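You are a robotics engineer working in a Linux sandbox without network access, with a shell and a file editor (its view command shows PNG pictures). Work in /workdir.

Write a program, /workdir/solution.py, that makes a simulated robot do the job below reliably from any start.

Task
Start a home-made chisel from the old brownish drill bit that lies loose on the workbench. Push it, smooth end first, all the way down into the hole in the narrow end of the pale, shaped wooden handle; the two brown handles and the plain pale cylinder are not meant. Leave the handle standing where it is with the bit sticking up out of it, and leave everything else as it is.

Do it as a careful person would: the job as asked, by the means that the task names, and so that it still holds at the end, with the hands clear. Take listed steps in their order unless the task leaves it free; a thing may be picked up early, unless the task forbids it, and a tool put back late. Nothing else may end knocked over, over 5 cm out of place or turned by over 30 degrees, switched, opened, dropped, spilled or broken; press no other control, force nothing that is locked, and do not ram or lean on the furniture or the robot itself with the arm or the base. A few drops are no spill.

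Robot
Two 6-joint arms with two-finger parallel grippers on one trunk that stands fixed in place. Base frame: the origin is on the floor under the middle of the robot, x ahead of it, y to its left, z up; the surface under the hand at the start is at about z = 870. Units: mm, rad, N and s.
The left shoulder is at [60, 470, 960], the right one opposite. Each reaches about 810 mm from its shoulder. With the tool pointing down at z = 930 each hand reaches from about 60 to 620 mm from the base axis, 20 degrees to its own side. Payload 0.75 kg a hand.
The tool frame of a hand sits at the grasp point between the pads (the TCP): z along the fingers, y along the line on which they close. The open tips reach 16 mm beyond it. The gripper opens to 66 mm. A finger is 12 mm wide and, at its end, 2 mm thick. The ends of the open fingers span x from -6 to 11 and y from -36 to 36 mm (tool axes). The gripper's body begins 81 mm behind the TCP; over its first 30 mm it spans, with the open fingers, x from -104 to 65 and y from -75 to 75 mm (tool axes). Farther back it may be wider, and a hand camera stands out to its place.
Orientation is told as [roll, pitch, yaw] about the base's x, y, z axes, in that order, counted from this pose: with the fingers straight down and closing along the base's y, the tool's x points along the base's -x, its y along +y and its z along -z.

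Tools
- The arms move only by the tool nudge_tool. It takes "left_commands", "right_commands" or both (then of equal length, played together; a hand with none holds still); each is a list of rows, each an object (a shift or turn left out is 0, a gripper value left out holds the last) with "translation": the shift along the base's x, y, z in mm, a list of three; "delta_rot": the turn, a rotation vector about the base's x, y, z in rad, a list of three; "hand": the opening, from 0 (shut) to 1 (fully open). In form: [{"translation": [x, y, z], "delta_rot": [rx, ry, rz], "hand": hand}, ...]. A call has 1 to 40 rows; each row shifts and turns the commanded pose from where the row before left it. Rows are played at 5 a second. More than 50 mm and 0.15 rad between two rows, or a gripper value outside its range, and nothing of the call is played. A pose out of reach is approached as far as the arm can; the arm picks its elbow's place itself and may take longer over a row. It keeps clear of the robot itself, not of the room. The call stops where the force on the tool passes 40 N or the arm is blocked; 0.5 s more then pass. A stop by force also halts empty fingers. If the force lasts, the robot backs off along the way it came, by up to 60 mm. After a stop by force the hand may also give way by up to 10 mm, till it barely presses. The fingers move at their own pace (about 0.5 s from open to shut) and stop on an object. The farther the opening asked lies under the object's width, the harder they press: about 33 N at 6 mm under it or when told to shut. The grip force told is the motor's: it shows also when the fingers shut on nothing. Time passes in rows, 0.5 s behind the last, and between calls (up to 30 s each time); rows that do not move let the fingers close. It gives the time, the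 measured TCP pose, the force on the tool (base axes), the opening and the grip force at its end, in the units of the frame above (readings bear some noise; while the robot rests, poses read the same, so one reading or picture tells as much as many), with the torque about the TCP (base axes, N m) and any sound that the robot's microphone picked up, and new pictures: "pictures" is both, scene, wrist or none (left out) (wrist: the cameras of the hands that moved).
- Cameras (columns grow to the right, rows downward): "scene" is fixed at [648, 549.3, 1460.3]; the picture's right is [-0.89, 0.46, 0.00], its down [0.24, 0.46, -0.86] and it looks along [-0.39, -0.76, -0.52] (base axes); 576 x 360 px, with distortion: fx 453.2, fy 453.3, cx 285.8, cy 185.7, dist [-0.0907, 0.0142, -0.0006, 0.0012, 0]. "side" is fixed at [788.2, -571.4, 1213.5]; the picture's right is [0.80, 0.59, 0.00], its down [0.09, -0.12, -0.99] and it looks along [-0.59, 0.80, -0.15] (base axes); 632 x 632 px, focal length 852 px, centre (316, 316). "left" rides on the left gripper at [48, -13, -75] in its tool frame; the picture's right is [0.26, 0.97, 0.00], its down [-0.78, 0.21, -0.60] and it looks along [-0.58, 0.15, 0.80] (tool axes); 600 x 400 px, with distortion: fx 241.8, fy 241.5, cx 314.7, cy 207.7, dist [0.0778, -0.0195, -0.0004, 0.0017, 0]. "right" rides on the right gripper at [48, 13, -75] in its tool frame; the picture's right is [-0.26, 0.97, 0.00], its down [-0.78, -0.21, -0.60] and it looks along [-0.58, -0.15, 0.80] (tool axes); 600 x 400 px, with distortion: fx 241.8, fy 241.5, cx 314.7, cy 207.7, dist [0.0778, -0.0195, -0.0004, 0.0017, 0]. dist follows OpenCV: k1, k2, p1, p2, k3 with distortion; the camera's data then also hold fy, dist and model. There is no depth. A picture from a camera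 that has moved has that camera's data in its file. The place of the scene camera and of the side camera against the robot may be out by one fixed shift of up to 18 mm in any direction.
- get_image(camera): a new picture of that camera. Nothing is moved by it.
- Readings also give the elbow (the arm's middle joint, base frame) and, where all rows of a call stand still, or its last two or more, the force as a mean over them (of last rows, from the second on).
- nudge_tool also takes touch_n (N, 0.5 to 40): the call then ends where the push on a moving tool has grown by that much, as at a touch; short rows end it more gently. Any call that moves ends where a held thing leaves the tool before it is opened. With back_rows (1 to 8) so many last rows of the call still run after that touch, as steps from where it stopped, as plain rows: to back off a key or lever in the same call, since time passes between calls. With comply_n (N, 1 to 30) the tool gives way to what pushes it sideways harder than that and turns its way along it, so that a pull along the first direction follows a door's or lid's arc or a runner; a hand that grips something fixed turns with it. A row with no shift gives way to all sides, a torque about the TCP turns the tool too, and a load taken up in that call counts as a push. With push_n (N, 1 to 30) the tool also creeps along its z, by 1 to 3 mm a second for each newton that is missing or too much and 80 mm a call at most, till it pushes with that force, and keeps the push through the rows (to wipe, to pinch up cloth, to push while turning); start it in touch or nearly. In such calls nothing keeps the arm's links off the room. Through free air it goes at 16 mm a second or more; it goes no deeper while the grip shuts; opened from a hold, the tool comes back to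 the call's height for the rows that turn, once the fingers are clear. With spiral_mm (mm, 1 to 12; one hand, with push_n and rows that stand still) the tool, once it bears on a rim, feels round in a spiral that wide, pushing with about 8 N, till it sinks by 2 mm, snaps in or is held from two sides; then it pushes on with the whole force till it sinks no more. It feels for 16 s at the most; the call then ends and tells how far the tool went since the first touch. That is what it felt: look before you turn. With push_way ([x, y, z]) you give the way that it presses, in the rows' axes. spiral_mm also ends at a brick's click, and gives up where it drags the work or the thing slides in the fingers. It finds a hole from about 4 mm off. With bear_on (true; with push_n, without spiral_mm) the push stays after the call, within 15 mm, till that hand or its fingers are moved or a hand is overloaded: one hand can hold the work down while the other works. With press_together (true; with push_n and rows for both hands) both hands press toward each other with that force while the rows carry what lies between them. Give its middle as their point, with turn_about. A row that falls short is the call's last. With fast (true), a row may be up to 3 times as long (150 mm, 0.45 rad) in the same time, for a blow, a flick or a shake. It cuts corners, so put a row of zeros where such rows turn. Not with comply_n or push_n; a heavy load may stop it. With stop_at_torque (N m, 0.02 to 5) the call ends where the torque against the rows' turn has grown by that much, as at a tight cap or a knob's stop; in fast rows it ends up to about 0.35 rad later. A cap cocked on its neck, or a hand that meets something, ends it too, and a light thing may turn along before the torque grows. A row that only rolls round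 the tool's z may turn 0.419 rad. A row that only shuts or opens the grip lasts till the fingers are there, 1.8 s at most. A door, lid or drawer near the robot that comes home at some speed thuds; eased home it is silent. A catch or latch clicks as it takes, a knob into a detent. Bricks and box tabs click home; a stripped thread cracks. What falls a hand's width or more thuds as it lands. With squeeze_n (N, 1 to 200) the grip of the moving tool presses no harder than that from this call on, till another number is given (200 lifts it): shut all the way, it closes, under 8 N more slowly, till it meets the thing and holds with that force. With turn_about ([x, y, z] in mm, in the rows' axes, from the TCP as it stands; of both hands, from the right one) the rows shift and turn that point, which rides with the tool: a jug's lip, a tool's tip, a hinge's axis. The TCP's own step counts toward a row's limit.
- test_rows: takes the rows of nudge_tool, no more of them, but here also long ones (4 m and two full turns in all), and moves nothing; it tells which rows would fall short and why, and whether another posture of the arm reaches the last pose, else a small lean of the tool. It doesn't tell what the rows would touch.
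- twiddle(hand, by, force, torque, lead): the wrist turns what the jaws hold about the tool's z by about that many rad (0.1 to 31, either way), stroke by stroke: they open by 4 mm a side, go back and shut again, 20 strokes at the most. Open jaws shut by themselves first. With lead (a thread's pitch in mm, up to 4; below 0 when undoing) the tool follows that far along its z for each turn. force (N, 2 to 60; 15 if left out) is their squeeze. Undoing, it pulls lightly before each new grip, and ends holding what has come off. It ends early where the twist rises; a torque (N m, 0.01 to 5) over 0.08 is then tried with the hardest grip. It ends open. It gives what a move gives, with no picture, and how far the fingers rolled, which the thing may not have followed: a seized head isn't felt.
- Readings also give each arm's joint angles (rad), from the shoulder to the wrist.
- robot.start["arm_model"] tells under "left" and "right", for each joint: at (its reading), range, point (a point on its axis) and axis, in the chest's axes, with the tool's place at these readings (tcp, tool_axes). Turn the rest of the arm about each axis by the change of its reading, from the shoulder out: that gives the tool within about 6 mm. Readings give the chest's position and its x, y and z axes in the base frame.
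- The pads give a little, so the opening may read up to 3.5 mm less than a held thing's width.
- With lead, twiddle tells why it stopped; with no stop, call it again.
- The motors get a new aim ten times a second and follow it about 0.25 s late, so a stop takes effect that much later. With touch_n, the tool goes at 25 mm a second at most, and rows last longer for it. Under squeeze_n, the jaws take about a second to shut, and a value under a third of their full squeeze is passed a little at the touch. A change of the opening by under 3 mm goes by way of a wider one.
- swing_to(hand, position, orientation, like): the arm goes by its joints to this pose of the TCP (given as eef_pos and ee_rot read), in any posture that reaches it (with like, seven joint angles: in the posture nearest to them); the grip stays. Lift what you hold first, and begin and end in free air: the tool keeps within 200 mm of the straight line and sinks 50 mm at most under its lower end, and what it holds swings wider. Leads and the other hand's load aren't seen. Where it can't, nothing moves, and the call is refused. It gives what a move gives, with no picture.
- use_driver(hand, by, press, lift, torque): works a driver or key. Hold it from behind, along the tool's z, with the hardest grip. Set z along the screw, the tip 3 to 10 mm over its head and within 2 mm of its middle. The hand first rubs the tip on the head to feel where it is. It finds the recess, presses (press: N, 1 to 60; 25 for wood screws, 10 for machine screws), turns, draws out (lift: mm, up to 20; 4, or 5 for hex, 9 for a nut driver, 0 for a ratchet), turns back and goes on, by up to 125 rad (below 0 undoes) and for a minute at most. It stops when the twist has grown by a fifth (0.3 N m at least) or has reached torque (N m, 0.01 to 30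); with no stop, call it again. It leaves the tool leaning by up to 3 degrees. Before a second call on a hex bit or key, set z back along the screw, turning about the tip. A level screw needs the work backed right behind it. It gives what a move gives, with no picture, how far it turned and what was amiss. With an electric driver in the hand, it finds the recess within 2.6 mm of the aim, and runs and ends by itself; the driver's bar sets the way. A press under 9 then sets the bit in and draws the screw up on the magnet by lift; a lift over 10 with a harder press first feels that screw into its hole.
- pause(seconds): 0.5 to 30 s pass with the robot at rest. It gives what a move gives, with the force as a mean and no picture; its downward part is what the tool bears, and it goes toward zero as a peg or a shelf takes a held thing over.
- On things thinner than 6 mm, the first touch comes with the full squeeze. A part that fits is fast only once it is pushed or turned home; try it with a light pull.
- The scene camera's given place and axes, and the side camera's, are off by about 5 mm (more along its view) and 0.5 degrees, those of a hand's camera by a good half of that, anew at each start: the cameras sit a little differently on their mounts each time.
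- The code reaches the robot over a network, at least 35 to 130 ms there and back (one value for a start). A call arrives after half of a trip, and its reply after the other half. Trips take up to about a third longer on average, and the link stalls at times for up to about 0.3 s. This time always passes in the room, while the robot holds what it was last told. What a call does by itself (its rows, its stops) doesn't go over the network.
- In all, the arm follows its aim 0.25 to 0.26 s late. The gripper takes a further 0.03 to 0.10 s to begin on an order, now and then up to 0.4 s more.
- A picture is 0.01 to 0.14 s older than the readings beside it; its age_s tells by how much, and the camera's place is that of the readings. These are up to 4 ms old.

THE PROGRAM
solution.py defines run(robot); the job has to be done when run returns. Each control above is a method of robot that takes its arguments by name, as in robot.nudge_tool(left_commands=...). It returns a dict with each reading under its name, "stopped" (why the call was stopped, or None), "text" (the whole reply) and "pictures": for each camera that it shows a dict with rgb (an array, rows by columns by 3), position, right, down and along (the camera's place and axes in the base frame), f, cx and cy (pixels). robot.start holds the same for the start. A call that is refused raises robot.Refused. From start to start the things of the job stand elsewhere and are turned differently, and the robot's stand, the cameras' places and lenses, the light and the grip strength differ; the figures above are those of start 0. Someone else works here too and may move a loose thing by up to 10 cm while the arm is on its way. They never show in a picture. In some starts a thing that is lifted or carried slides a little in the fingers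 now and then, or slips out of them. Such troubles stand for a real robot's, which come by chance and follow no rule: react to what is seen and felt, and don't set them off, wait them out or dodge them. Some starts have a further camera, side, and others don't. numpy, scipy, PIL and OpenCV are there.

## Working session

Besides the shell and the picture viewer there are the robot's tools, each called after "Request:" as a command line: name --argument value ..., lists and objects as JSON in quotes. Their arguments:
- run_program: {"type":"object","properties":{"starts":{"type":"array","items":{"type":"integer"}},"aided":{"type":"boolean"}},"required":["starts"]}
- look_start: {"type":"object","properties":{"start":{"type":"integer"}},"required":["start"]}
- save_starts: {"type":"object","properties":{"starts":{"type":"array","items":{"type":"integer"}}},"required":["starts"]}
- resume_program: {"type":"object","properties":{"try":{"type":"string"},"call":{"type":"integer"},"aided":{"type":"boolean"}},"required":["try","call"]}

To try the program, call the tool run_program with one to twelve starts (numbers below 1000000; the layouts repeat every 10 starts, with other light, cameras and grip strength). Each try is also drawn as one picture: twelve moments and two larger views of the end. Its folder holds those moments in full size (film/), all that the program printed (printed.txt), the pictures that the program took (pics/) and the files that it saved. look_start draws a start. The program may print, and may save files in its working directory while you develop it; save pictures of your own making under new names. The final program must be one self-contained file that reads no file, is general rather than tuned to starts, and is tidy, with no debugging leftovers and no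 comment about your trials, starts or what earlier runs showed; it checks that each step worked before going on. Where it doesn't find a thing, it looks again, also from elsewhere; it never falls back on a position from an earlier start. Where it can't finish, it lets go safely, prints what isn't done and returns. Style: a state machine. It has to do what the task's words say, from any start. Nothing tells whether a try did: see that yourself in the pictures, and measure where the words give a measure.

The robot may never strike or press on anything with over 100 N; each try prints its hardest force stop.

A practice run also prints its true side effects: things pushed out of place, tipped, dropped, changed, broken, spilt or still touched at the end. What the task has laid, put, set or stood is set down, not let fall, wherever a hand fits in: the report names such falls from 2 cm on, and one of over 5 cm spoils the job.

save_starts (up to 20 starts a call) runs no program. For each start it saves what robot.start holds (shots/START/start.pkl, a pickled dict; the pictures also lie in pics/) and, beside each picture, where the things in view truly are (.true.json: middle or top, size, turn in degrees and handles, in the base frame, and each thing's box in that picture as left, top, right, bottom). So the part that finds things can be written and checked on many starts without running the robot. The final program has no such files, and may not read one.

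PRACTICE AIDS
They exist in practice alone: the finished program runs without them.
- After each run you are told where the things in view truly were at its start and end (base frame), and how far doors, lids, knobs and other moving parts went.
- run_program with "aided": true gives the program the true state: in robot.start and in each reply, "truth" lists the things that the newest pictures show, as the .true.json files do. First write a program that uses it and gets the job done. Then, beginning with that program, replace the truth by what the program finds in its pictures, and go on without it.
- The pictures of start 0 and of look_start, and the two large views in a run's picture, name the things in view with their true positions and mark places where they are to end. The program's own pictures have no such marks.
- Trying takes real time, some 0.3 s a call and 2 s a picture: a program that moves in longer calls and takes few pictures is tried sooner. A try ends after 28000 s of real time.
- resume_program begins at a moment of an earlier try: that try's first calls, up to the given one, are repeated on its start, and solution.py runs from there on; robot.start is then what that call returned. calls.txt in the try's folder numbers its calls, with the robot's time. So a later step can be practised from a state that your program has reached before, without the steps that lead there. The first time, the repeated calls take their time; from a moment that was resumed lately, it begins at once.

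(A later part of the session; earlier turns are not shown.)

View /workdir/start0/pics/000_scene.png

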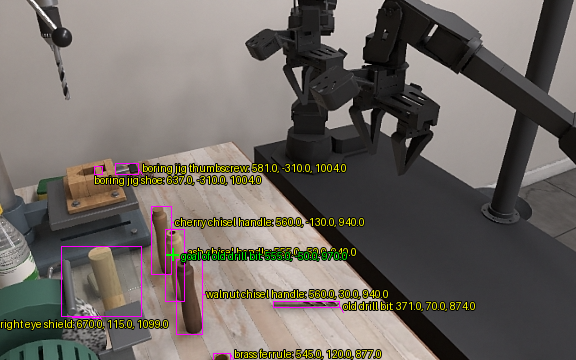

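```bash
cd /workdir/dev; for f in e4.py e5.py e8.py e9.py; do echo "#### $f"; cat $f; done; grep -n "def look" -A4 arm.py; ls ../runs; tail -30 ../runs/004*/printed.txt | cut -c1-250
```

```text
#### e4.py
def run(robot):
    robot=Rec(robot)
    try: body(robot)
    finally: robot.save()
def truth(r,n): return [t for t in r['truth'] if t['name']==n][0]
def grasp_R(ang,theta=90):
    d=np.array([math.cos(ang),math.sin(ang),0]); t=math.radians(theta)
    z=d*math.cos(t)+np.array([0,0,-1])*math.sin(t); x=-d*math.sin(t)+np.array([0,0,-1])*math.cos(t)
    return np.column_stack([x,np.cross(z,x),z])
def body(robot):
    L=Arm(robot,'left'); Rr=Arm(robot,'right')
    Rr.travel(Rr.c.ik(np.array([330,-330,1150]),DOWN,Rr.q)[0])
    t=truth(robot.start,'old drill bit'); mid=np.array(t['centre'][:2]); ang=math.radians(t['yaw'])
    def gp(z): return np.r_[mid-20*np.array([math.cos(ang),math.sin(ang)]),z]
    L.travel(L.c.ik(gp(1000),grasp_R(ang),L.q)[0])
    for z in (915,None):
        cam=L.look()
        m=measure_bar(cam,*bar_candidates(cam,mid,120)[0][:2])
        mid,ang=m['mid'],m['ang']
        if z: L.settle(gp(z),grasp_R(ang),tol=2.5,hand=0.6)
    L.settle(gp(900),grasp_R(ang),tol=1.5,hand=0.38)
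    L.move(gp(897),grasp_R(ang),relax=False)
    aim0=L.aim.copy(); q0=L.q.copy(); z0=L.p[2]
    for z in np.arange(894,870,-3):
        q=L.c.ik(L.c.fk(q0)[0]+[0,0,z-z0],L.c.fk(q0)[1],q0)[0]
        L.play([aim0+q-q0]); print('down',z,L.p,L.F)
        if L.p[2]-z>3.5: break
    a=L.q-(L.lo+L.hi)/2; a[1]=L.q[1]-0.2*L.lo[1]-0.8*L.hi[1]
    L.play([a,a]); print('eased',L.p,L.F)
    L.grip(0,rows=5); print('closed',L.open,L.p,L.F,L.r['left_finger_force'])
    L.move(L.p+[0,0,60],L.R); print('lifted',L.open); L.look()
    L.move(np.array([340,110,1030.]),L.R,step=30)
    R=tool_R(np.radians(-25),0)
    q=L.c.ik(np.array([420,0,1130.]),R,np.radians([50,30,70,-110,25,-70]))[0]
    L.travel(q); print('swung',L.open); L.look()
    R2=tool_R(np.radians(55),0)
    q=Rr.c.ik(np.array([400,-200,1100.]),R2,np.radians([36,19,96,133,34,42]))[0]
    Rr.travel(q); Rr.look()
    L.settle(np.array([555,-50,1115.])-12*R[:,2],R,tol=0.3,tries=8); L.look()
    Rr.settle(np.array([555,-50,1060.])-75*R2[:,2],R2,tol=0.5,tries=3); Rr.look()
    r=robot.get_image(camera='side'); print(truth(r,'old drill bit'))
    print('STATE',L.aim.tolist(),L.lo.tolist(),L.hi.tolist(),Rr.aim.tolist())
#### e5.py
def run(robot):
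    robot=Rec(robot)
    try: body(robot)
    finally: robot.save()
def body(robot):
    print(list(robot.start))
    if 'arm_model' not in robot.start: robot.start['arm_model']=AM
    L=Arm(robot,'left')
    sync(L); a0=L.aim.copy()
    def show(t):
        _,_,Jm=L.c.jac(L.q); Jm[:3]/=1000
        tau=Jm.T@np.r_[L.F,L.r['left_ft_torque']]
        print(t,'cmd',(1000*(L.aim-a0)).round().astype(int),'lag',(1000*(np.array(L.r['left_joint angles'])[J]-L.aim)).round().astype(int),'p',L.p,'tau',tau.round(1))
    show('sync')
    for i in range(5): L.play([L.aim]); show('same')
    p,R=L.c.fk(a0)
    for i in range(1,6): L.play([L.c.ik(p+[0,0,0.02*i],R,a0)[0]]); show('tiny')
    for i in list(range(1,12))+list(range(10,-12,-1)): L.play([L.c.ik(p+[0,0,2*i],R,a0)[0]]); show('z')
    for i in range(3): L.play([L.aim]*5); show('hold')
#### e8.py
def run(robot):
    if 'arm_model' not in robot.start: robot.start['arm_model']=AM
    L=Arm(robot,'left')
    sync(L); a0=L.aim.copy(); q0=np.array(L.r['left_joint angles'])[J]; tip=np.array([-77.,0,15]); t0=L.p+L.R@tip
    def show(t):
        print(t,'cmd',(1000*(L.aim-a0)).round().astype(int),'q',(1000*(L.q-q0)).round(1),'lag',(1000*(L.q-L.aim)).round().astype(int),'tip',(L.p+L.R@tip-t0).round(1))
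    show('sync')
    for j,d,n in ((4,3,8),(0,1,8),(2,-4,6),(1,-5,8),(5,4,6),(3,4,6)):
        for k in [1]*n+[-1]*(2*n if j!=2 and j!=1 else n+2):
            a=L.aim.copy(); a[j]+=k*d/1000; L.play([a]); show(f'j{j}')
#### e9.py
def run(robot):
    if 'arm_model' not in robot.start: robot.start['arm_model']=AM
    L=Arm(robot,'left')
    def show(t,r): L.read(r); print(t,r['time'],L.p,L.F,L.open,r['stopped'],[ (k,r[k]) for k in r if not k.startswith(('left_','right_','chest','text','time','stopped','pictures','truth'))])
    show('start',robot.start)
    for n in (2,5):
        show('push',robot.nudge_tool(left_commands=[{'hand':0.38}]*10,push_n=n,push_way=[0,0,-1]))
        show('still',robot.nudge_tool(left_commands=[{'hand':0.38}]*2))
        for i in range(4): show('up',robot.nudge_tool(left_commands=[{'translation':[0,0,10]}]))
    r=robot.nudge_tool(left_commands=[{'hand':0.38}]*14+[{'hand':0}]*5,push_n=3,push_way=[0,0,-1]); show('pinch',r); print(r['text'][:600])
    show('up',robot.nudge_tool(left_commands=[{'translation':[0,0,10]}]*6))
    print([t for t in robot.get_image(camera='left')['truth'] if 'old' in t['name']])
82:    def look(s):
83-        r=s.robot.get_image(camera=s.side); return Cam(r['pictures'][s.side])
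84-VERBOSE=True
85-def sync(a,q=None):
86-    q=a.q-(a.lo+a.hi)/2 if q is None else q
002_start0
003_start0
004_start0
005_start0
006_start0
007_start0
008_start0
009_start0
010_start0
011_start0
011_start1
011_start2
011_start3
011_start4
011_start5
011_start6
011_start7
012_start0
j3 -1 left 54.6 p [ 546.   -47.8 1083.8] perr [  1.31  -2.24 -17.47] qerr mrad [ 0.67 20.83  4.18  5.03  2.36 -1.36] F [-2.1  0.2  0.1] open 8.8
j3 0 left 55.5 p [ 546.2  -47.4 1082.8] perr [  1.2  -2.4 -17.2] qerr mrad [ 0.67 20.83  4.18  1.03  2.36  0.64] F [0.5 0.1 0.5] open 8.8
j4 1 left 56.4 p [ 545.7  -48.2 1081.5] perr [  1.98  -0.84 -17.17] qerr mrad [ 0.67 20.83  4.18  8.03 -5.64 -5.36] F [-3.6  3.5  0.7] open 8.8
j4 2 left 57.2 p [ 544.3  -50.5 1080.1] perr [  1.9   -0.8  -17.23] qerr mrad [ 0.67 20.83  4.18 10.03 -4.64 -8.36] F [-3.9  4.3  0.7] open 8.8
j4 3 left 58.0 p [ 543.3  -52.7 1078.9] perr [  2.25  -0.69 -17.1 ] qerr mrad [  0.67  20.83   4.18  10.03  -7.64 -10.36] F [-5.4  7.6 -1.8] open 8.8
j4 4 left 58.9 p [ 541.8  -54.7 1077.2] perr [  2.15  -0.4  -17.47] qerr mrad [  0.67  20.83   2.18  17.03  -7.64 -17.36] F [-5.8  5.8 -0.3] open 8.8
j4 2 left 59.7 p [ 542.9  -53.2 1078.9] perr [  0.5   -3.5  -18.43] qerr mrad [ 0.67 20.83  2.18 10.03 10.36 -3.36] F [-2.7  4.4  0.3] open 8.8
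j4 1 left 60.6 p [ 543.8  -51.5 1080.9] perr [  0.08  -4.14 -17.77] qerr mrad [ 0.67 20.83  2.18  3.03 10.36  5.64] F [ 4.1 -3.5  1.2] open 8.8
j4 0 left 61.4 p [ 545.1  -49.1 1082.3] perr [  0.1  -4.1 -17.7] qerr mrad [ 0.67 20.83  2.18 -2.97 11.36  8.64] F [ 4.9 -5.7  1.7] open 8.8
j4 -1 left 62.3 p [ 547.1  -45.2 1083.7] perr [  0.86  -2.58 -17.63] qerr mrad [ 0.67 20.83  4.18  3.03  3.36 -5.36] F [0.7 0.6 1.5] open 8.8
j4 -2 left 63.2 p [ 548.6  -42.7 1084.7] perr [  1.16  -2.48 -17.97] qerr mrad [ 0.67 20.83  4.18  6.03  2.36 -1.36] F [-2.5  6.8 -0.4] open 8.8
j4 -3 left 64.1 p [ 549.   -42.2 1086.3] perr [  0.41  -4.4  -17.7 ] qerr mrad [ 0.67 22.83  4.18 -3.97 12.36  8.64] F [ 4.8 -4.3  2.7] open 8.8
j4 -4 left 64.9 p [ 551.   -38.1 1087.3] perr [  1.29  -2.74 -18.03] qerr mrad [ 0.67 22.83  4.18  4.03  4.36  0.64] F [-1.5  2.6  0.8] open 8.8
j4 -2 left 65.8 p [ 549.2  -42.2 1084.8] perr [  1.76  -1.98 -17.87] qerr mrad [ 0.67 22.83  4.18  6.03 -0.64 -1.36] F [-0.2 -0.4  0.2] open 8.8
j4 -1 left 66.7 p [ 548.   -44.  1083.6] perr [  1.76  -1.38 -17.73] qerr mrad [ 0.67 22.83  2.18 10.03 -5.64 -5.36] F [-2.2  1.8  0.4] open 8.8
j4 0 left 67.5 p [ 546.8  -46.3 1082.6] perr [  1.8  -1.3 -17.4] qerr mrad [ 0.67 22.83  2.18  4.03 -4.64 -3.36] F [-2.2  1.8  0.3] open 8.8
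j5 1 left 68.4 p [ 546.8  -46.4 1082.7] perr [  1.8  -1.4 -17.3] qerr mrad [ 0.67 22.83  2.18  4.03 -4.64 -4.36] F [-8.9 11.9 -0.6] open 8.8
j5 2 left 69.2 p [ 546.8  -46.6 1082.9] perr [  1.8  -1.6 -17.1] qerr mrad [ 0.67 22.83  2.18  4.03 -4.64 -0.36] F [-1.  3.  2.] open 8.8
j5 3 left 70.0 p [ 546.8  -46.4 1082.5] perr [  1.8  -1.4 -17.5] qerr mrad [ 0.67 22.83  2.18  8.03 -4.64 -8.36] F [-4.   6.1 -0.4] open 8.8
j5 4 left 70.9 p [ 546.2  -47.3 1081.6] perr [  1.2  -2.3 -18.4] qerr mrad [  0.67  22.83   2.18  17.03   0.36 -19.36] F [-1.2  0.7 -0.2] open 8.8
j5 2 left 71.7 p [ 546.1  -47.7 1082.8] perr [  1.1  -2.7 -17.2] qerr mrad [ 0.67 22.83  2.18  1.03  0.36  6.64] F [ 1.6 -2.1  0.8] open 8.8
j5 1 left 72.5 p [ 546.   -47.7 1082.9] perr [  1.   -2.7 -17.1] qerr mrad [ 0.67 22.83  2.18 -2.97  0.36  9.64] F [ 2.  -3.4  1. ] open 8.8
j5 0 left 73.4 p [ 545.9  -47.9 1083.2] perr [  0.9  -2.9 -16.8] qerr mrad [ 0.67 22.83  2.18 -7.97  2.36 17.64] F [ 2.7 -5.3  2.4] open 8.8
j5 -1 left 74.2 p [ 546.1  -48.  1082.4] perr [  1.1  -3.  -17.6] qerr mrad [ 0.67 22.83  2.18 -0.97  2.36  2.64] F [ 1.2 -4.1  0.8] open 8.8
j5 -2 left 75.0 p [ 546.   -48.2 1082.8] perr [  1.   -3.2 -17.2] qerr mrad [ 0.67 22.83  4.18 -5.97  2.36 17.64] F [ 1.9 -4.  -0.3] open 8.8
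j5 -3 left 76.0 p [ 546.3  -47.7 1082.8] perr [  1.3  -2.7 -17.2] qerr mrad [ 0.67 22.83  4.18 -3.97  0.36 10.64] F [-0.7  0.9  0.7] open 8.8
j5 -4 left 76.9 p [ 545.9  -47.8 1082.9] perr [  0.9  -2.8 -17.1] qerr mrad [  0.67  22.83   4.18 -10.97   0.36  16.64] F [ 2.4 -4.3  1.5] open 8.8
j5 -2 left 77.7 p [ 546.1  -47.7 1081.8] perr [  1.1  -2.7 -18.2] qerr mrad [ 0.67 22.83  4.18 -0.97  2.36 -3.36] F [ 0.1 -2.3 -0.1] open 8.8
j5 -1 left 78.5 p [ 546.1  -47.7 1081.7] perr [  1.1  -2.7 -18.3] qerr mrad [ 0.67 22.83  4.18 -0.97  2.36 -0.36] F [ 0.9 -3.3  0.3] open 8.8
j5 0 left 79.4 p [ 546.1  -47.7 1081.6] perr [  1.1  -2.7 -18.4] qerr mrad [ 0.67 22.83  4.18 -0.97  2.36  0.64] F [ 1.7 -2.1  1.3] open 8.8
```

```bash
cd /workdir; for r in runs/011* runs/012*; do echo "## $r"; cut -c1-200 $r/printed.txt | head -40; done; ls runs/009_start0 runs/009_start0/pics | head -60
```

```text
## runs/011_start0
5.4 6.1
## runs/011_start1
5.9 6.0
## runs/011_start2
6.2 6.4
## runs/011_start3
6.5 6.2
## runs/011_start4
6.1 6.0
## runs/011_start5
5.5 5.3
## runs/011_start6
6.3 6.6
## runs/011_start7
5.8 5.5
## runs/012_start0
start 18.9 [353.2  77.  900.8] [ 1.  -0.3 -0.8] 24.9 None [("left joints allow a turn about the tool's z of", [3.491, -2.443]), ('arm_model', {'left': {'at': [1.04632, 0.32899, 0.0, 0.79203, 0.00105, 
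push 21.6 [354.2  74.3 895.7] [ 4.6 -4.7  5.8] 24.9 None [("left joints allow a turn about the tool's z of", [3.491, -2.443])]
still 22.6 [354.1  74.5 895.3] [ 3.6 -4.5  5.4] 24.9 None [("left joints allow a turn about the tool's z of", [3.491, -2.443])]
up 23.5 [352.4  76.9 895.1] [-3.   5.8 -3.6] 24.9 None [("left joints allow a turn about the tool's z of", [3.491, -2.443])]
up 24.3 [351.7  77.4 899.7] [-5.5  8.8 -6.5] 24.9 None [("left joints allow a turn about the tool's z of", [3.491, -2.443])]
up 25.1 [351.8  77.6 905.7] [-3.7  5.5 -7.9] 24.9 None [("left joints allow a turn about the tool's z of", [3.491, -2.443])]
up 26.0 [352.1  76.9 913.1] [-2.4  2.8 -8.8] 24.9 None [("left joints allow a turn about the tool's z of", [3.491, -2.443])]
push 28.6 [353.7  74.7 899.8] [ 6.9 -9.4  5.2] 24.9 None [("left joints allow a turn about the tool's z of", [3.491, -2.443])]
still 29.6 [353.6  74.8 899.6] [ 4.8 -5.9  3.8] 24.9 None [("left joints allow a turn about the tool's z of", [3.491, -2.443])]
up 30.5 [351.7  77.5 899.9] [-5.9  8.  -7.1] 24.9 None [("left joints allow a turn about the tool's z of", [3.491, -2.443])]
up 31.3 [351.1  78.  905.1] [-3.2  5.  -8.9] 24.9 None [("left joints allow a turn about the tool's z of", [3.491, -2.443])]
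up 32.1 [351.2  77.7 911.7] [-1.9  2.2 -9.6] 24.9 None [("left joints allow a turn about the tool's z of", [3.491, -2.443])]
up 33.0 [351.6  77.3 919.9] [-2.   0.8 -9.7] 24.9 None [("left joints allow a turn about the tool's z of", [3.491, -2.443])]
pinch 37.6 [353.3  74.2 900.1] [ 3.8 -5.   6.3] 0.0 None [("left joints allow a turn about the tool's z of", [3.491, -2.443])]
time: 37.6
left_eef_pos: [353.3, 74.2, 900.1]
left_ee_rot: [-0.014, -0.018, -0.466]
left_contact_force: [3.8, -5.0, 6.3]
left_mean force: [7.49, -10.66, 2.16]
left_ft_torque: [0.32, 0.27, 0.01]
left_opening: 0.0
left_finger_force: 25.5
left_joint angles: [0.93, 0.525, 0.0, 1.349, 0.005, 1.244, 0.463]
left_elbow: [181.0, 309.6, 1189.3]
right_eef_pos: [328.8, -332.7, 1159.7]
right_ee_rot: [0.019, -0.014, 0.0]
right_contact_force: [5.0, 2.1, 2.0]
right_mean force: [4.4, 2.37, 1.95]
right_ft_torque: [-0.07, 0.1, -0.01]
right_opening: 65.8
right_finger_force: 0.1
right_joint angles: [0.466, -0.155,
up 39.4 [352.1  76.3 935.6] [-0.8  0.8 -9.7] 0.0 None [("left joints allow a turn about the tool's z of", [3.491, -2.443])]
[{'name': 'old drill bit', 'centre': [371.0, 70.0, 874.0], 'size': [114.0, 8.0, 8.0], 'yaw': -27.0, 'tilt': 0, 'foot_top_z': [870.0, 878.0]}]
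runs/009_start0:
calls.txt
film
film.png
log.pkl
pics
printed.txt
solution.py

runs/009_start0/pics:
078_right.json
078_right.png
079_left.json
079_left.png
080_right.json
080_right.png
082_right.json
082_right.png
085_right.json
085_right.png
087_right.json
087_right.png
089_right.json
089_right.png
091_right.json
091_right.png
094_right.json
094_right.png
095_left.json
095_left.png
```

```bash
cd /workdir; cut -c1-220 runs/005*/printed.txt | head -60; python3 - <<'E'
import cv2,numpy as np
a=[cv2.imread(f'runs/009_start0/pics/{n}.png') for n in ('078_right','089_right','094_right','095_left')]
cv2.imwrite('view/a.png',np.vstack([np.hstack(a[:2]),np.hstack(a[2:])]))
E
```

```text
{'mid': array([375.21,  71.32]), 'ang': -0.4518600660296883, 'length': np.float64(116.0), 'width': np.float64(9.5), 'dark': np.float32(0.62809294), 'brown': np.float32(0.19936895), 'free': True, 'sure': np.float32(9.7392
  left t=5.6 to [357.2  80.1 960. ] err [ 0.6  0.6 -6.2] [10.  9. -0.] lo [ 1.  5. -7. -4.  0. -2.] hi [ 4. 31.  7.  2. 10.  6.] F [ 2.6 -3.2  1. ]
  left t=7.2 to [357.2  80.1 960. ] err [ 1.4  0.4 -7.1] [10.  5. -2.] lo [-0.  5. -7. -4.  0. -5.] hi [ 4. 42.  7.  2. 10.  6.] F [ 13.  -14.8   4.3]
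  left t=8.8 to [357.2  80.1 960. ] err [ 0.4  0.6 -3.8] [4. 4. 2.] lo [-2.  5. -7. -4. -3. -5.] hi [ 4. 46.  7.  2. 10.  6.] F [  9.  -11.4   4.4]
  left t=10.5 to [357.2  80.1 960. ] err [ 0.3  0.4 -1. ] [1. 2. 2.] lo [-3.  5. -7. -4. -4. -5.] hi [ 4. 47.  8.  2. 10.  6.] F [ 6.8 -8.5  2.8]
{'mid': array([373.17,  69.62]), 'ang': -0.4605048168637822, 'length': np.float64(117.0), 'width': np.float64(9.0), 'dark': np.float32(0.68410015), 'brown': np.float32(0.24377918), 'free': True, 'sure': np.float32(13.712
  left t=12.7 to [355.2  78.5 915. ] err [-0.8 -0.7 -1.9] [ 0.  0. -3.] lo [-1.  6. -5. -4. -8. -5.] hi [ 4. 47. 10.  2.  6.  5.] F [ 3.9 -6.   0.8]
  left t=14.4 to [355.2  78.5 915. ] err [-1.1  1.1 -0.6] [7. 2. 1.] lo [-1.  6. -5. -4. -4. -5.] hi [ 5. 47. 12.  2.  6.  5.] F [ 3.8 -4.3  1.3]
  left t=16.1 to [355.2  78.5 915. ] err [ 1.  -0.5 -1.2] [-4. -4. -1.] lo [-1.  6. -5. -4. -4. -5.] hi [ 5. 47. 14.  2. -1.  4.] F [ 10.2 -13.2   2.3]
  left t=17.8 to [355.2  78.5 915. ] err [ 0.2  1.2 -1.7] [ 2. -1.  4.] lo [-1.  6. -5. -4. -9. -5.] hi [ 5. 47. 20.  2. -1.  4.] F [ 7.5 -8.9 -0.7]
{'mid': array([371.88,  68.27]), 'ang': -0.4700989334822019, 'length': np.float64(119.0), 'width': np.float64(9.5), 'dark': np.float32(0.69282675), 'brown': np.float32(0.2832508), 'free': True, 'sure': np.float32(11.7926
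  left t=19.6 to [354.1  77.3 900. ] err [-0.7  1.2  0.6] [3. 1. 2.] lo [-1.  3. -2. -5. -9. -5.] hi [ 5. 47. 20.  2.  1.  6.] F [ 0.4  0.  -0.8]
  left t=21.1 to [354.1  77.3 897. ] err [-0.9  1.2  0. ] [-3. -1.  0.] lo [-1. -2. -2. -5. -9. -5.] hi [ 5. 47. 20.  2. -5.  5.] F [ 1.9 -3.4  7.8]
down 894 [352.8  79.4 890.9] [-10.2  12.9  -1.1]
down 891 [352.8  79.3 888.3] [-5.   6.9  3.1]
down 888 [353.7  77.9 886.7] [-2.4  4.1  3.3]
down 885 [353.9  77.8 885.9] [-3.8  5.8  6.8]
down 882 [354.   77.7 885.8] [-0.1 -0.4 13.9]
down 879 [354.1  77.5 885.8] [ 1.8 -2.6 16.7]
STOP stopped in row 1 (left hand): the force on the tool passed its limit at 40 N (the readings are from after the stop); the commanded pose is now the measured one []
closed 6.4 [359.3  83.2 885.5] 33.1
  left t=29.2 to [359.3  83.2 925.5] err [ 0.   1.4 -6.4] [17.  8.  6.] lo [ -2. -18.  -7.  -3.   1.  -3.] hi [ 2. 30.  5.  3. 11.  3.] F [  9.4 -11.2  -0.2]
lifted 6.4
  left t=32.0 to [ 370.   70. 1080.] err [ 3.4 -1.6  1.6] [-1. -9.  2.] lo [  -2.   33. -111.   -5.   48.   -3.] hi [  2.  81. -99.  -4.  58.   0.] F [-5.3  6.3 -4.4]
solution.py:306: UserWarning: Gimbal lock detected. Setting third angle to zero since it is not possible to uniquely determine all angles.
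  L.swing(q); print('swung',L.open); L.look()
Traceback (most recent call last):
  File "solution.py", line 276, in run
    try: body(robot)
         ~~~~^^^^^^^
  File "solution.py", line 306, in body
    L.swing(q); print('swung',L.open); L.look()
    ~~~~~~~^^^
  File "solution.py", line 232, in swing
    r=s.robot.swing_to(hand=s.side,position=p.tolist(),orientation=to_rpy(R).tolist(),like=np.insert(q,2,0).tolist())
  File "solution.py", line 69, in g
    r=f(**k); s.log.append((n,k,dict(r),s.tag)); return r
Refused: it found no way there; nothing moved
```

View /workdir/view/a.png

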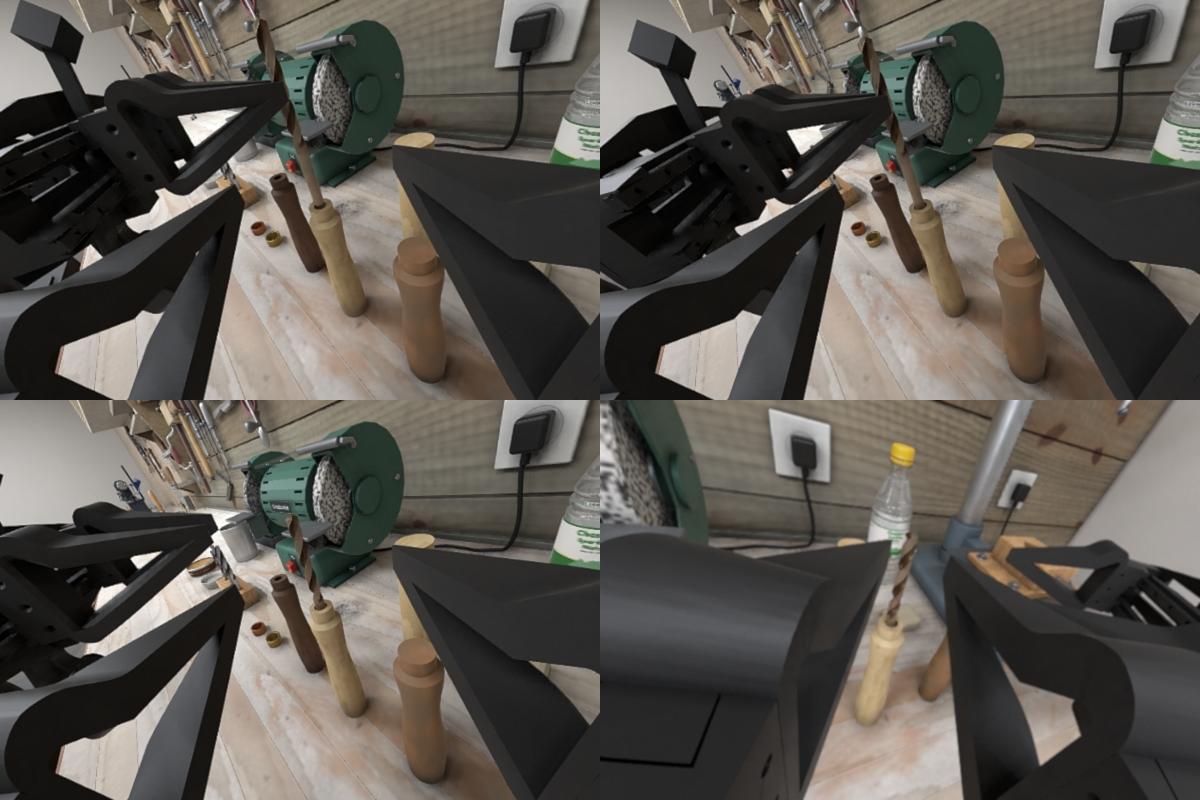

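```bash
cd /workdir; cat runs/009_start0/pics/079_left.json | head -c 900; echo; cat start0/pics/000_left.json | head -c 700; echo; python3 - <<'E'
import pickle,numpy as np
from scipy.spatial.transform import Rotation
np.set_printoptions(precision=2,suppress=True)
L=pickle.load(open('runs/009_start0/log.pkl','rb'))
r=L[0][2]
for s in ('left','right'):
    R=Rotation.from_euler('xyz',r[s+'_ee_rot']).as_matrix()@np.diag([-1,1,-1.]); print(s,r[s+'_eef_pos'],r[s+'_ee_rot']);print(R)
E
python3 - <<'E'
import cv2,numpy as np
a=cv2.imread('/workdir/shots/0/pics/000_side.png'); b=cv2.imread('/workdir/shots/0/pics/000_left.png')
b=np.pad(b,((0,a.shape[0]-b.shape[0]),(0,0),(0,0)))
cv2.imwrite('/workdir/view/a.png',np.hstack([a,b]))
E
```

```text
{"position": [472.2, -11.7, 1143.5], "right": [-0.4164, -0.8745, 0.2487], "down": [-0.6359, 0.0846, -0.7671], "along": [0.6498, -0.4775, -0.5914], "f": 241.8, "cx": 314.7, "cy": 207.7, "fy": 241.5, "dist": [0.0778, -0.0195, -0.0004, 0.0017, 0], "model": "radial", "age_s": 0.037}
{"position": [223.6, 92.1, 1230.1], "right": [-0.2555, 0.9668, 0.01], "down": [0.778, 0.1994, 0.5959], "along": [0.5741, 0.16, -0.8031], "f": 241.8, "cx": 314.7, "cy": 207.7, "fy": 241.5, "dist": [0.0778, -0.0195, -0.0004, 0.0017, 0], "model": "radial", "age_s": 0.019}
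left [532.5, -55.3, 1093.9] [-0.313, 1.552, 2.383]
[[ 0.01 -0.43  0.9 ]
 [-0.01 -0.9  -0.43]
 [ 1.   -0.01 -0.02]]
right [511.1, -112.3, 1062.0] [0.335, 1.568, -1.853]
[[ 0.    0.82  0.58]
 [ 0.   -0.58  0.82]
 [ 1.    0.   -0.  ]]
```

View /workdir/view/a.png

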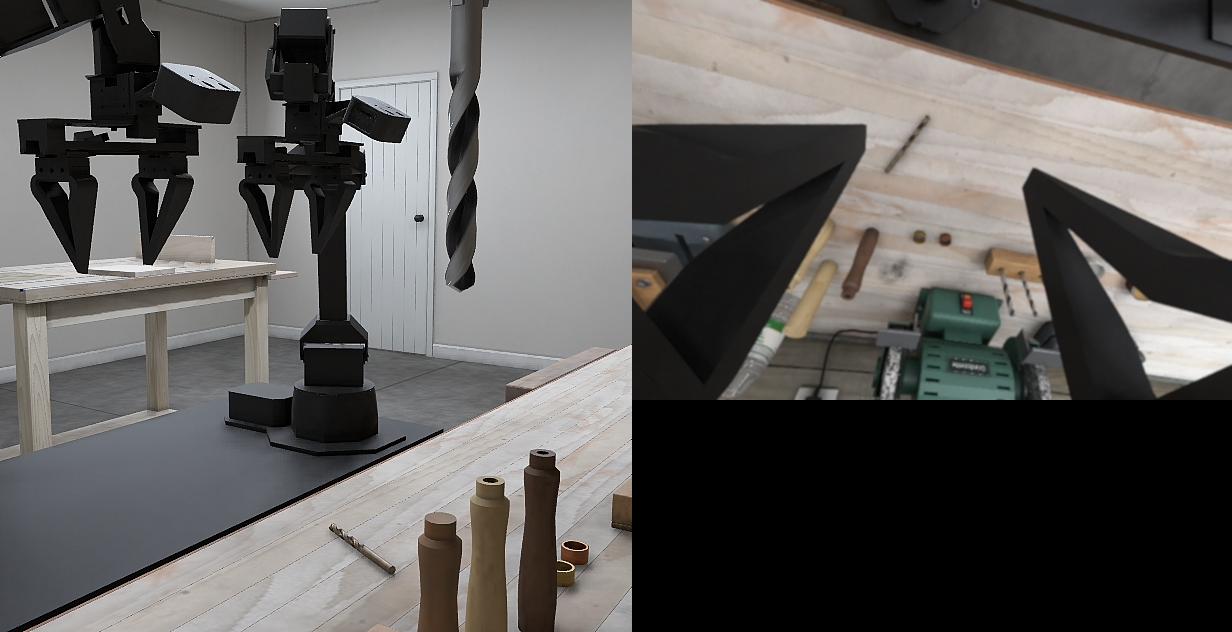

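View /workdir/runs/009_start0/film.png

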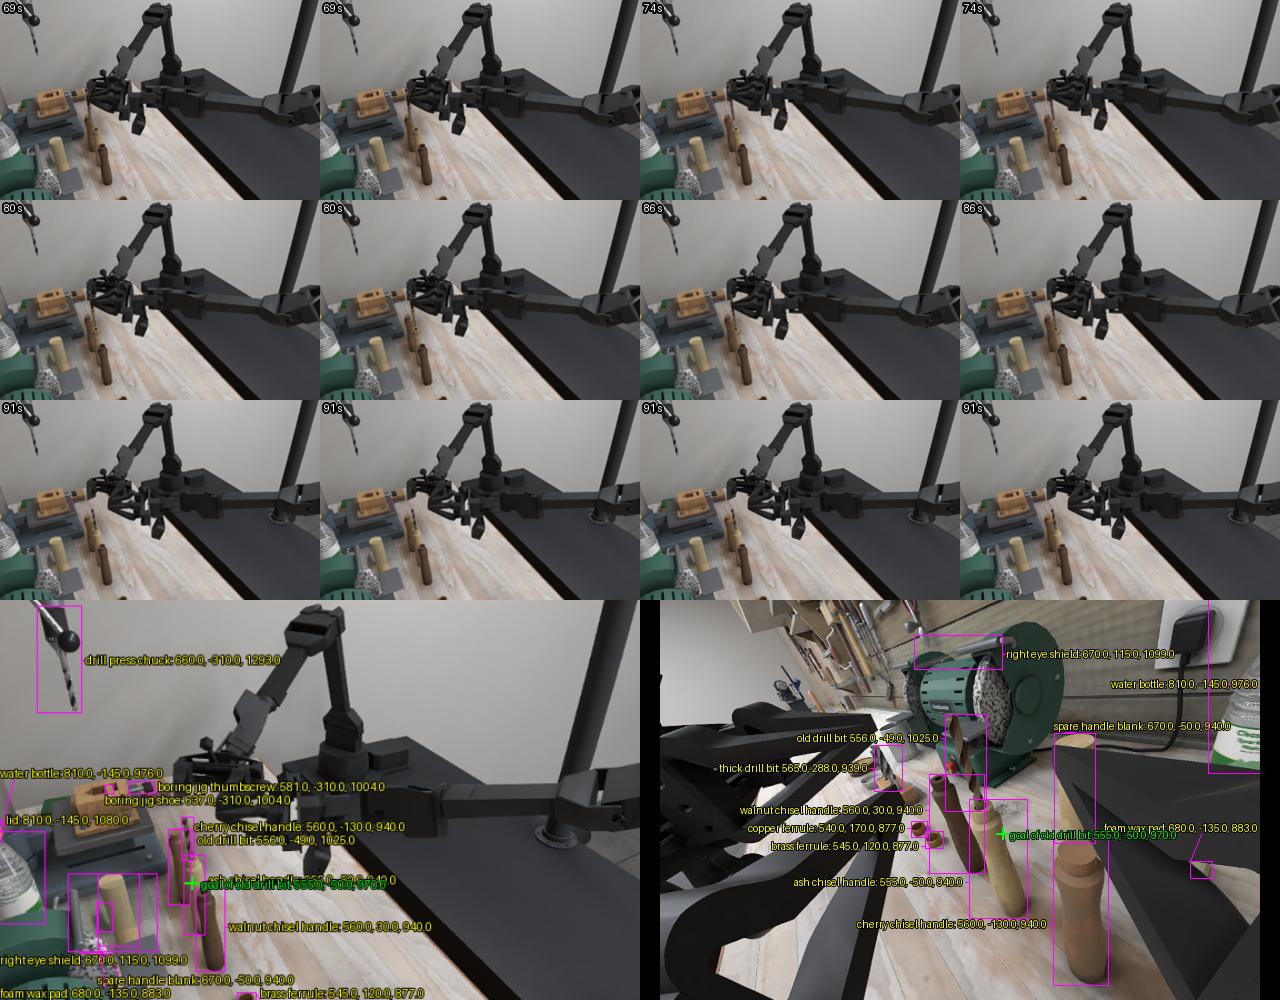

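```bash
cd /workdir; cut -c1-190 runs/009*/printed.txt | grep -v "^    " | head -40; sed -n 1,200p dev/arm.py | sed -n 25,92p
```

```text
   seen tip [-0.48 -1.02  3.35] tilt [-0.    0.07] pred [-0.62 -1.2   2.82] in tool [-75.57  -1.28  18.52] H [ 549.32  -60.14 1014.68] [-1.86  0.33] [547.67 -40.34 999.94] [-0.43  1.8 ] [('o
step 0.0 tip [-1.21 -0.96  0.08] tilt [-0.01  0.07] want [ -2.   1.   9. -15.   1.  17.] got [ -0.  -1.  12. -21.  -1.  23.] lag [ 2.  7. -2. 10. -9. -2.] F [ 3.1 -4.3  5.7]
step -3.0 tip [-0.62 -0.44  0.01] tilt [-0.23 -0.04] want [ -3.   3.   5. -13.  -0.  13.] got [ -1.  -1.   3. -10.  -0.   6.] lag [ 4.  4. -4. 12. -9. -9.] F [ 1.9 -3.7  6.8]
step -6.0 tip [ 0.35 -0.22  0.12] tilt [-0.66  0.1 ] want [ -2.   6.   8. -16.   1.  23.] got [ -1.   1.   4. -21.   4.  19.] lag [  5.  -1.  -8.   7.  -6. -13.] F [ 3.1 -5.6  9. ]
eased (array([ 0.35,  0.81, -3.02]), array([-0., -0.,  1.])) [-2.6  4.7 -1.9]
open [('old', [556.0, -49.0, 1025.0], 90, [968.0, 1082.0]), ('ash', [555.0, -50.0, 940.0], 0, [870.0, 1010.0])]
back [('old', [556.0, -49.0, 1025.0], 90, [968.0, 1082.0]), ('ash', [555.0, -50.0, 940.0], 0, [870.0, 1010.0])]
        for a in aims:
            n=1+int(max(np.array(pose_gap(p0,R0,*s.c.fk(a)))/[45,0.135]))
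            for i in range(1,n+1):
                p,R=s.c.fk(a0+(a-a0)*i/n)
                row={'translation':(p-p0).tolist(),'delta_rot':rotvec(R@R0.T).tolist()}
                if hand is not None: row['hand']=hand
                rows.append(row); p0,R0=p,R
            a0=a
        for i in range(0,len(rows),40):
            r=s.robot.nudge_tool(**{s.side+'_commands':rows[i:i+40]},**k); s.read(r)
            if r['stopped'] or any('out of reach' in x for x in r):
                print('STOP',r['stopped'],[r[x] for x in r if 'reach' in x]); s.aim=s.q.copy(); return False
        s.aim=np.array(a0); return True
    def travel(s,q,hand=None):
        p1,_=s.c.fk(q)
        n=1+int(max(np.linalg.norm(p1-s.p)/25,np.abs(q-s.q).max()/0.1))
        mid=(s.lo+s.hi)/2
        path=[place(s.c,s.p+(p1-s.p)*i/n,s.q+(q-s.q)*i/n) for i in range(1,n+1)]
        ok=s.play([a-mid for a in path]+[q-mid],hand)
        if VERBOSE: print(f'  {s.side} travel t={s.r["time"]} to',p1.round(1),'err',(s.p-p1).round(1),(1000*(s.q-q)).round(),'F',s.F)
        return ok
    def move(s,p,R,step=15,hand=None,relax=True):
        """straight line, friction fed forward"""
        d,a=pose_gap(s.p,s.R,p,R); n=1+int(max(d/step,a/(step*0.006)))
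        w=rotvec(R@s.R.T); path=[s.q]
        for i in range(1,n+1):
            q,e=s.c.ik(s.p+(p-s.p)*i/n,rot(w*i/n)@s.R,path[-1])
            if e>1: print('IK short',e)
            path.append(q)
        mid=(s.lo+s.hi)/2; half=(s.hi-s.lo)/2
        aims=[]; way=np.zeros(6)
        for q0,q1 in zip(path,path[1:]):
            way=np.clip((q1-q0)*n/0.0015,-1,1)
            aims.append(q1-mid+way*half)
        first=path[0]-mid+0.8*half*np.clip((path[1]-path[0])*n/0.0015,-1,1)
        edge=aims[-1]; before=s.q
        aims=[first]+aims+[edge]*2+([path[-1]-mid] if relax else [])
        if not s.play(aims,hand): return False
        lag=s.q-edge; moved=s.q-before
        for j in range(6):
            if abs(way[j])<1: continue
            slipped=moved[j]*way[j]>0.002
            side,other=(s.lo,s.hi) if way[j]>0 else (s.hi,s.lo)
            change=lag[j]-side[j]
            if not slipped and change*way[j]>0: continue
            side[j]+=0.7*change
            least=0.3*(s.HI[j]-s.LO[j])
            if s.hi[j]-s.lo[j]<least: other[j]=side[j]+way[j]*least
        s.err=s.p-p; s.aerr=rotvec(s.R@R.T)
        if VERBOSE: print(f'  {s.side} t={s.r["time"]} err',s.err.round(1),(1000*s.aerr).round(0),'want',(1000*(path[-1]-before)).round(),'qerr',(1000*(s.q-path[-1])).round(),'lo',(1000*s.lo).round(),'hi',(1000*s.hi).round())
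        return True
    def settle(s,p,R,tol=1.0,tries=4,**k):
        for _ in range(tries):
            if not s.move(p,R,**k): return False
            if np.linalg.norm(s.err)<tol and np.linalg.norm(s.aerr)<0.012*tol: break
        return True
    def grip(s,hand,rows=3,**k): return s.play([s.aim]*rows,hand,**k)
    def look(s):
        r=s.robot.get_image(camera=s.side); return Cam(r['pictures'][s.side])
VERBOSE=True
def sync(a,q=None):
    q=a.q-(a.lo+a.hi)/2 if q is None else q
    p,R=a.c.fk(q)
    import warnings
    with warnings.catch_warnings():
        warnings.simplefilter('ignore'); e=to_rpy(R).tolist()
    r=a.robot.swing_to(hand=a.side,position=p.tolist(),orientation=e,like=np.insert(q,2,0).tolist())
    a.read(r); a.aim=np.array(q)
```

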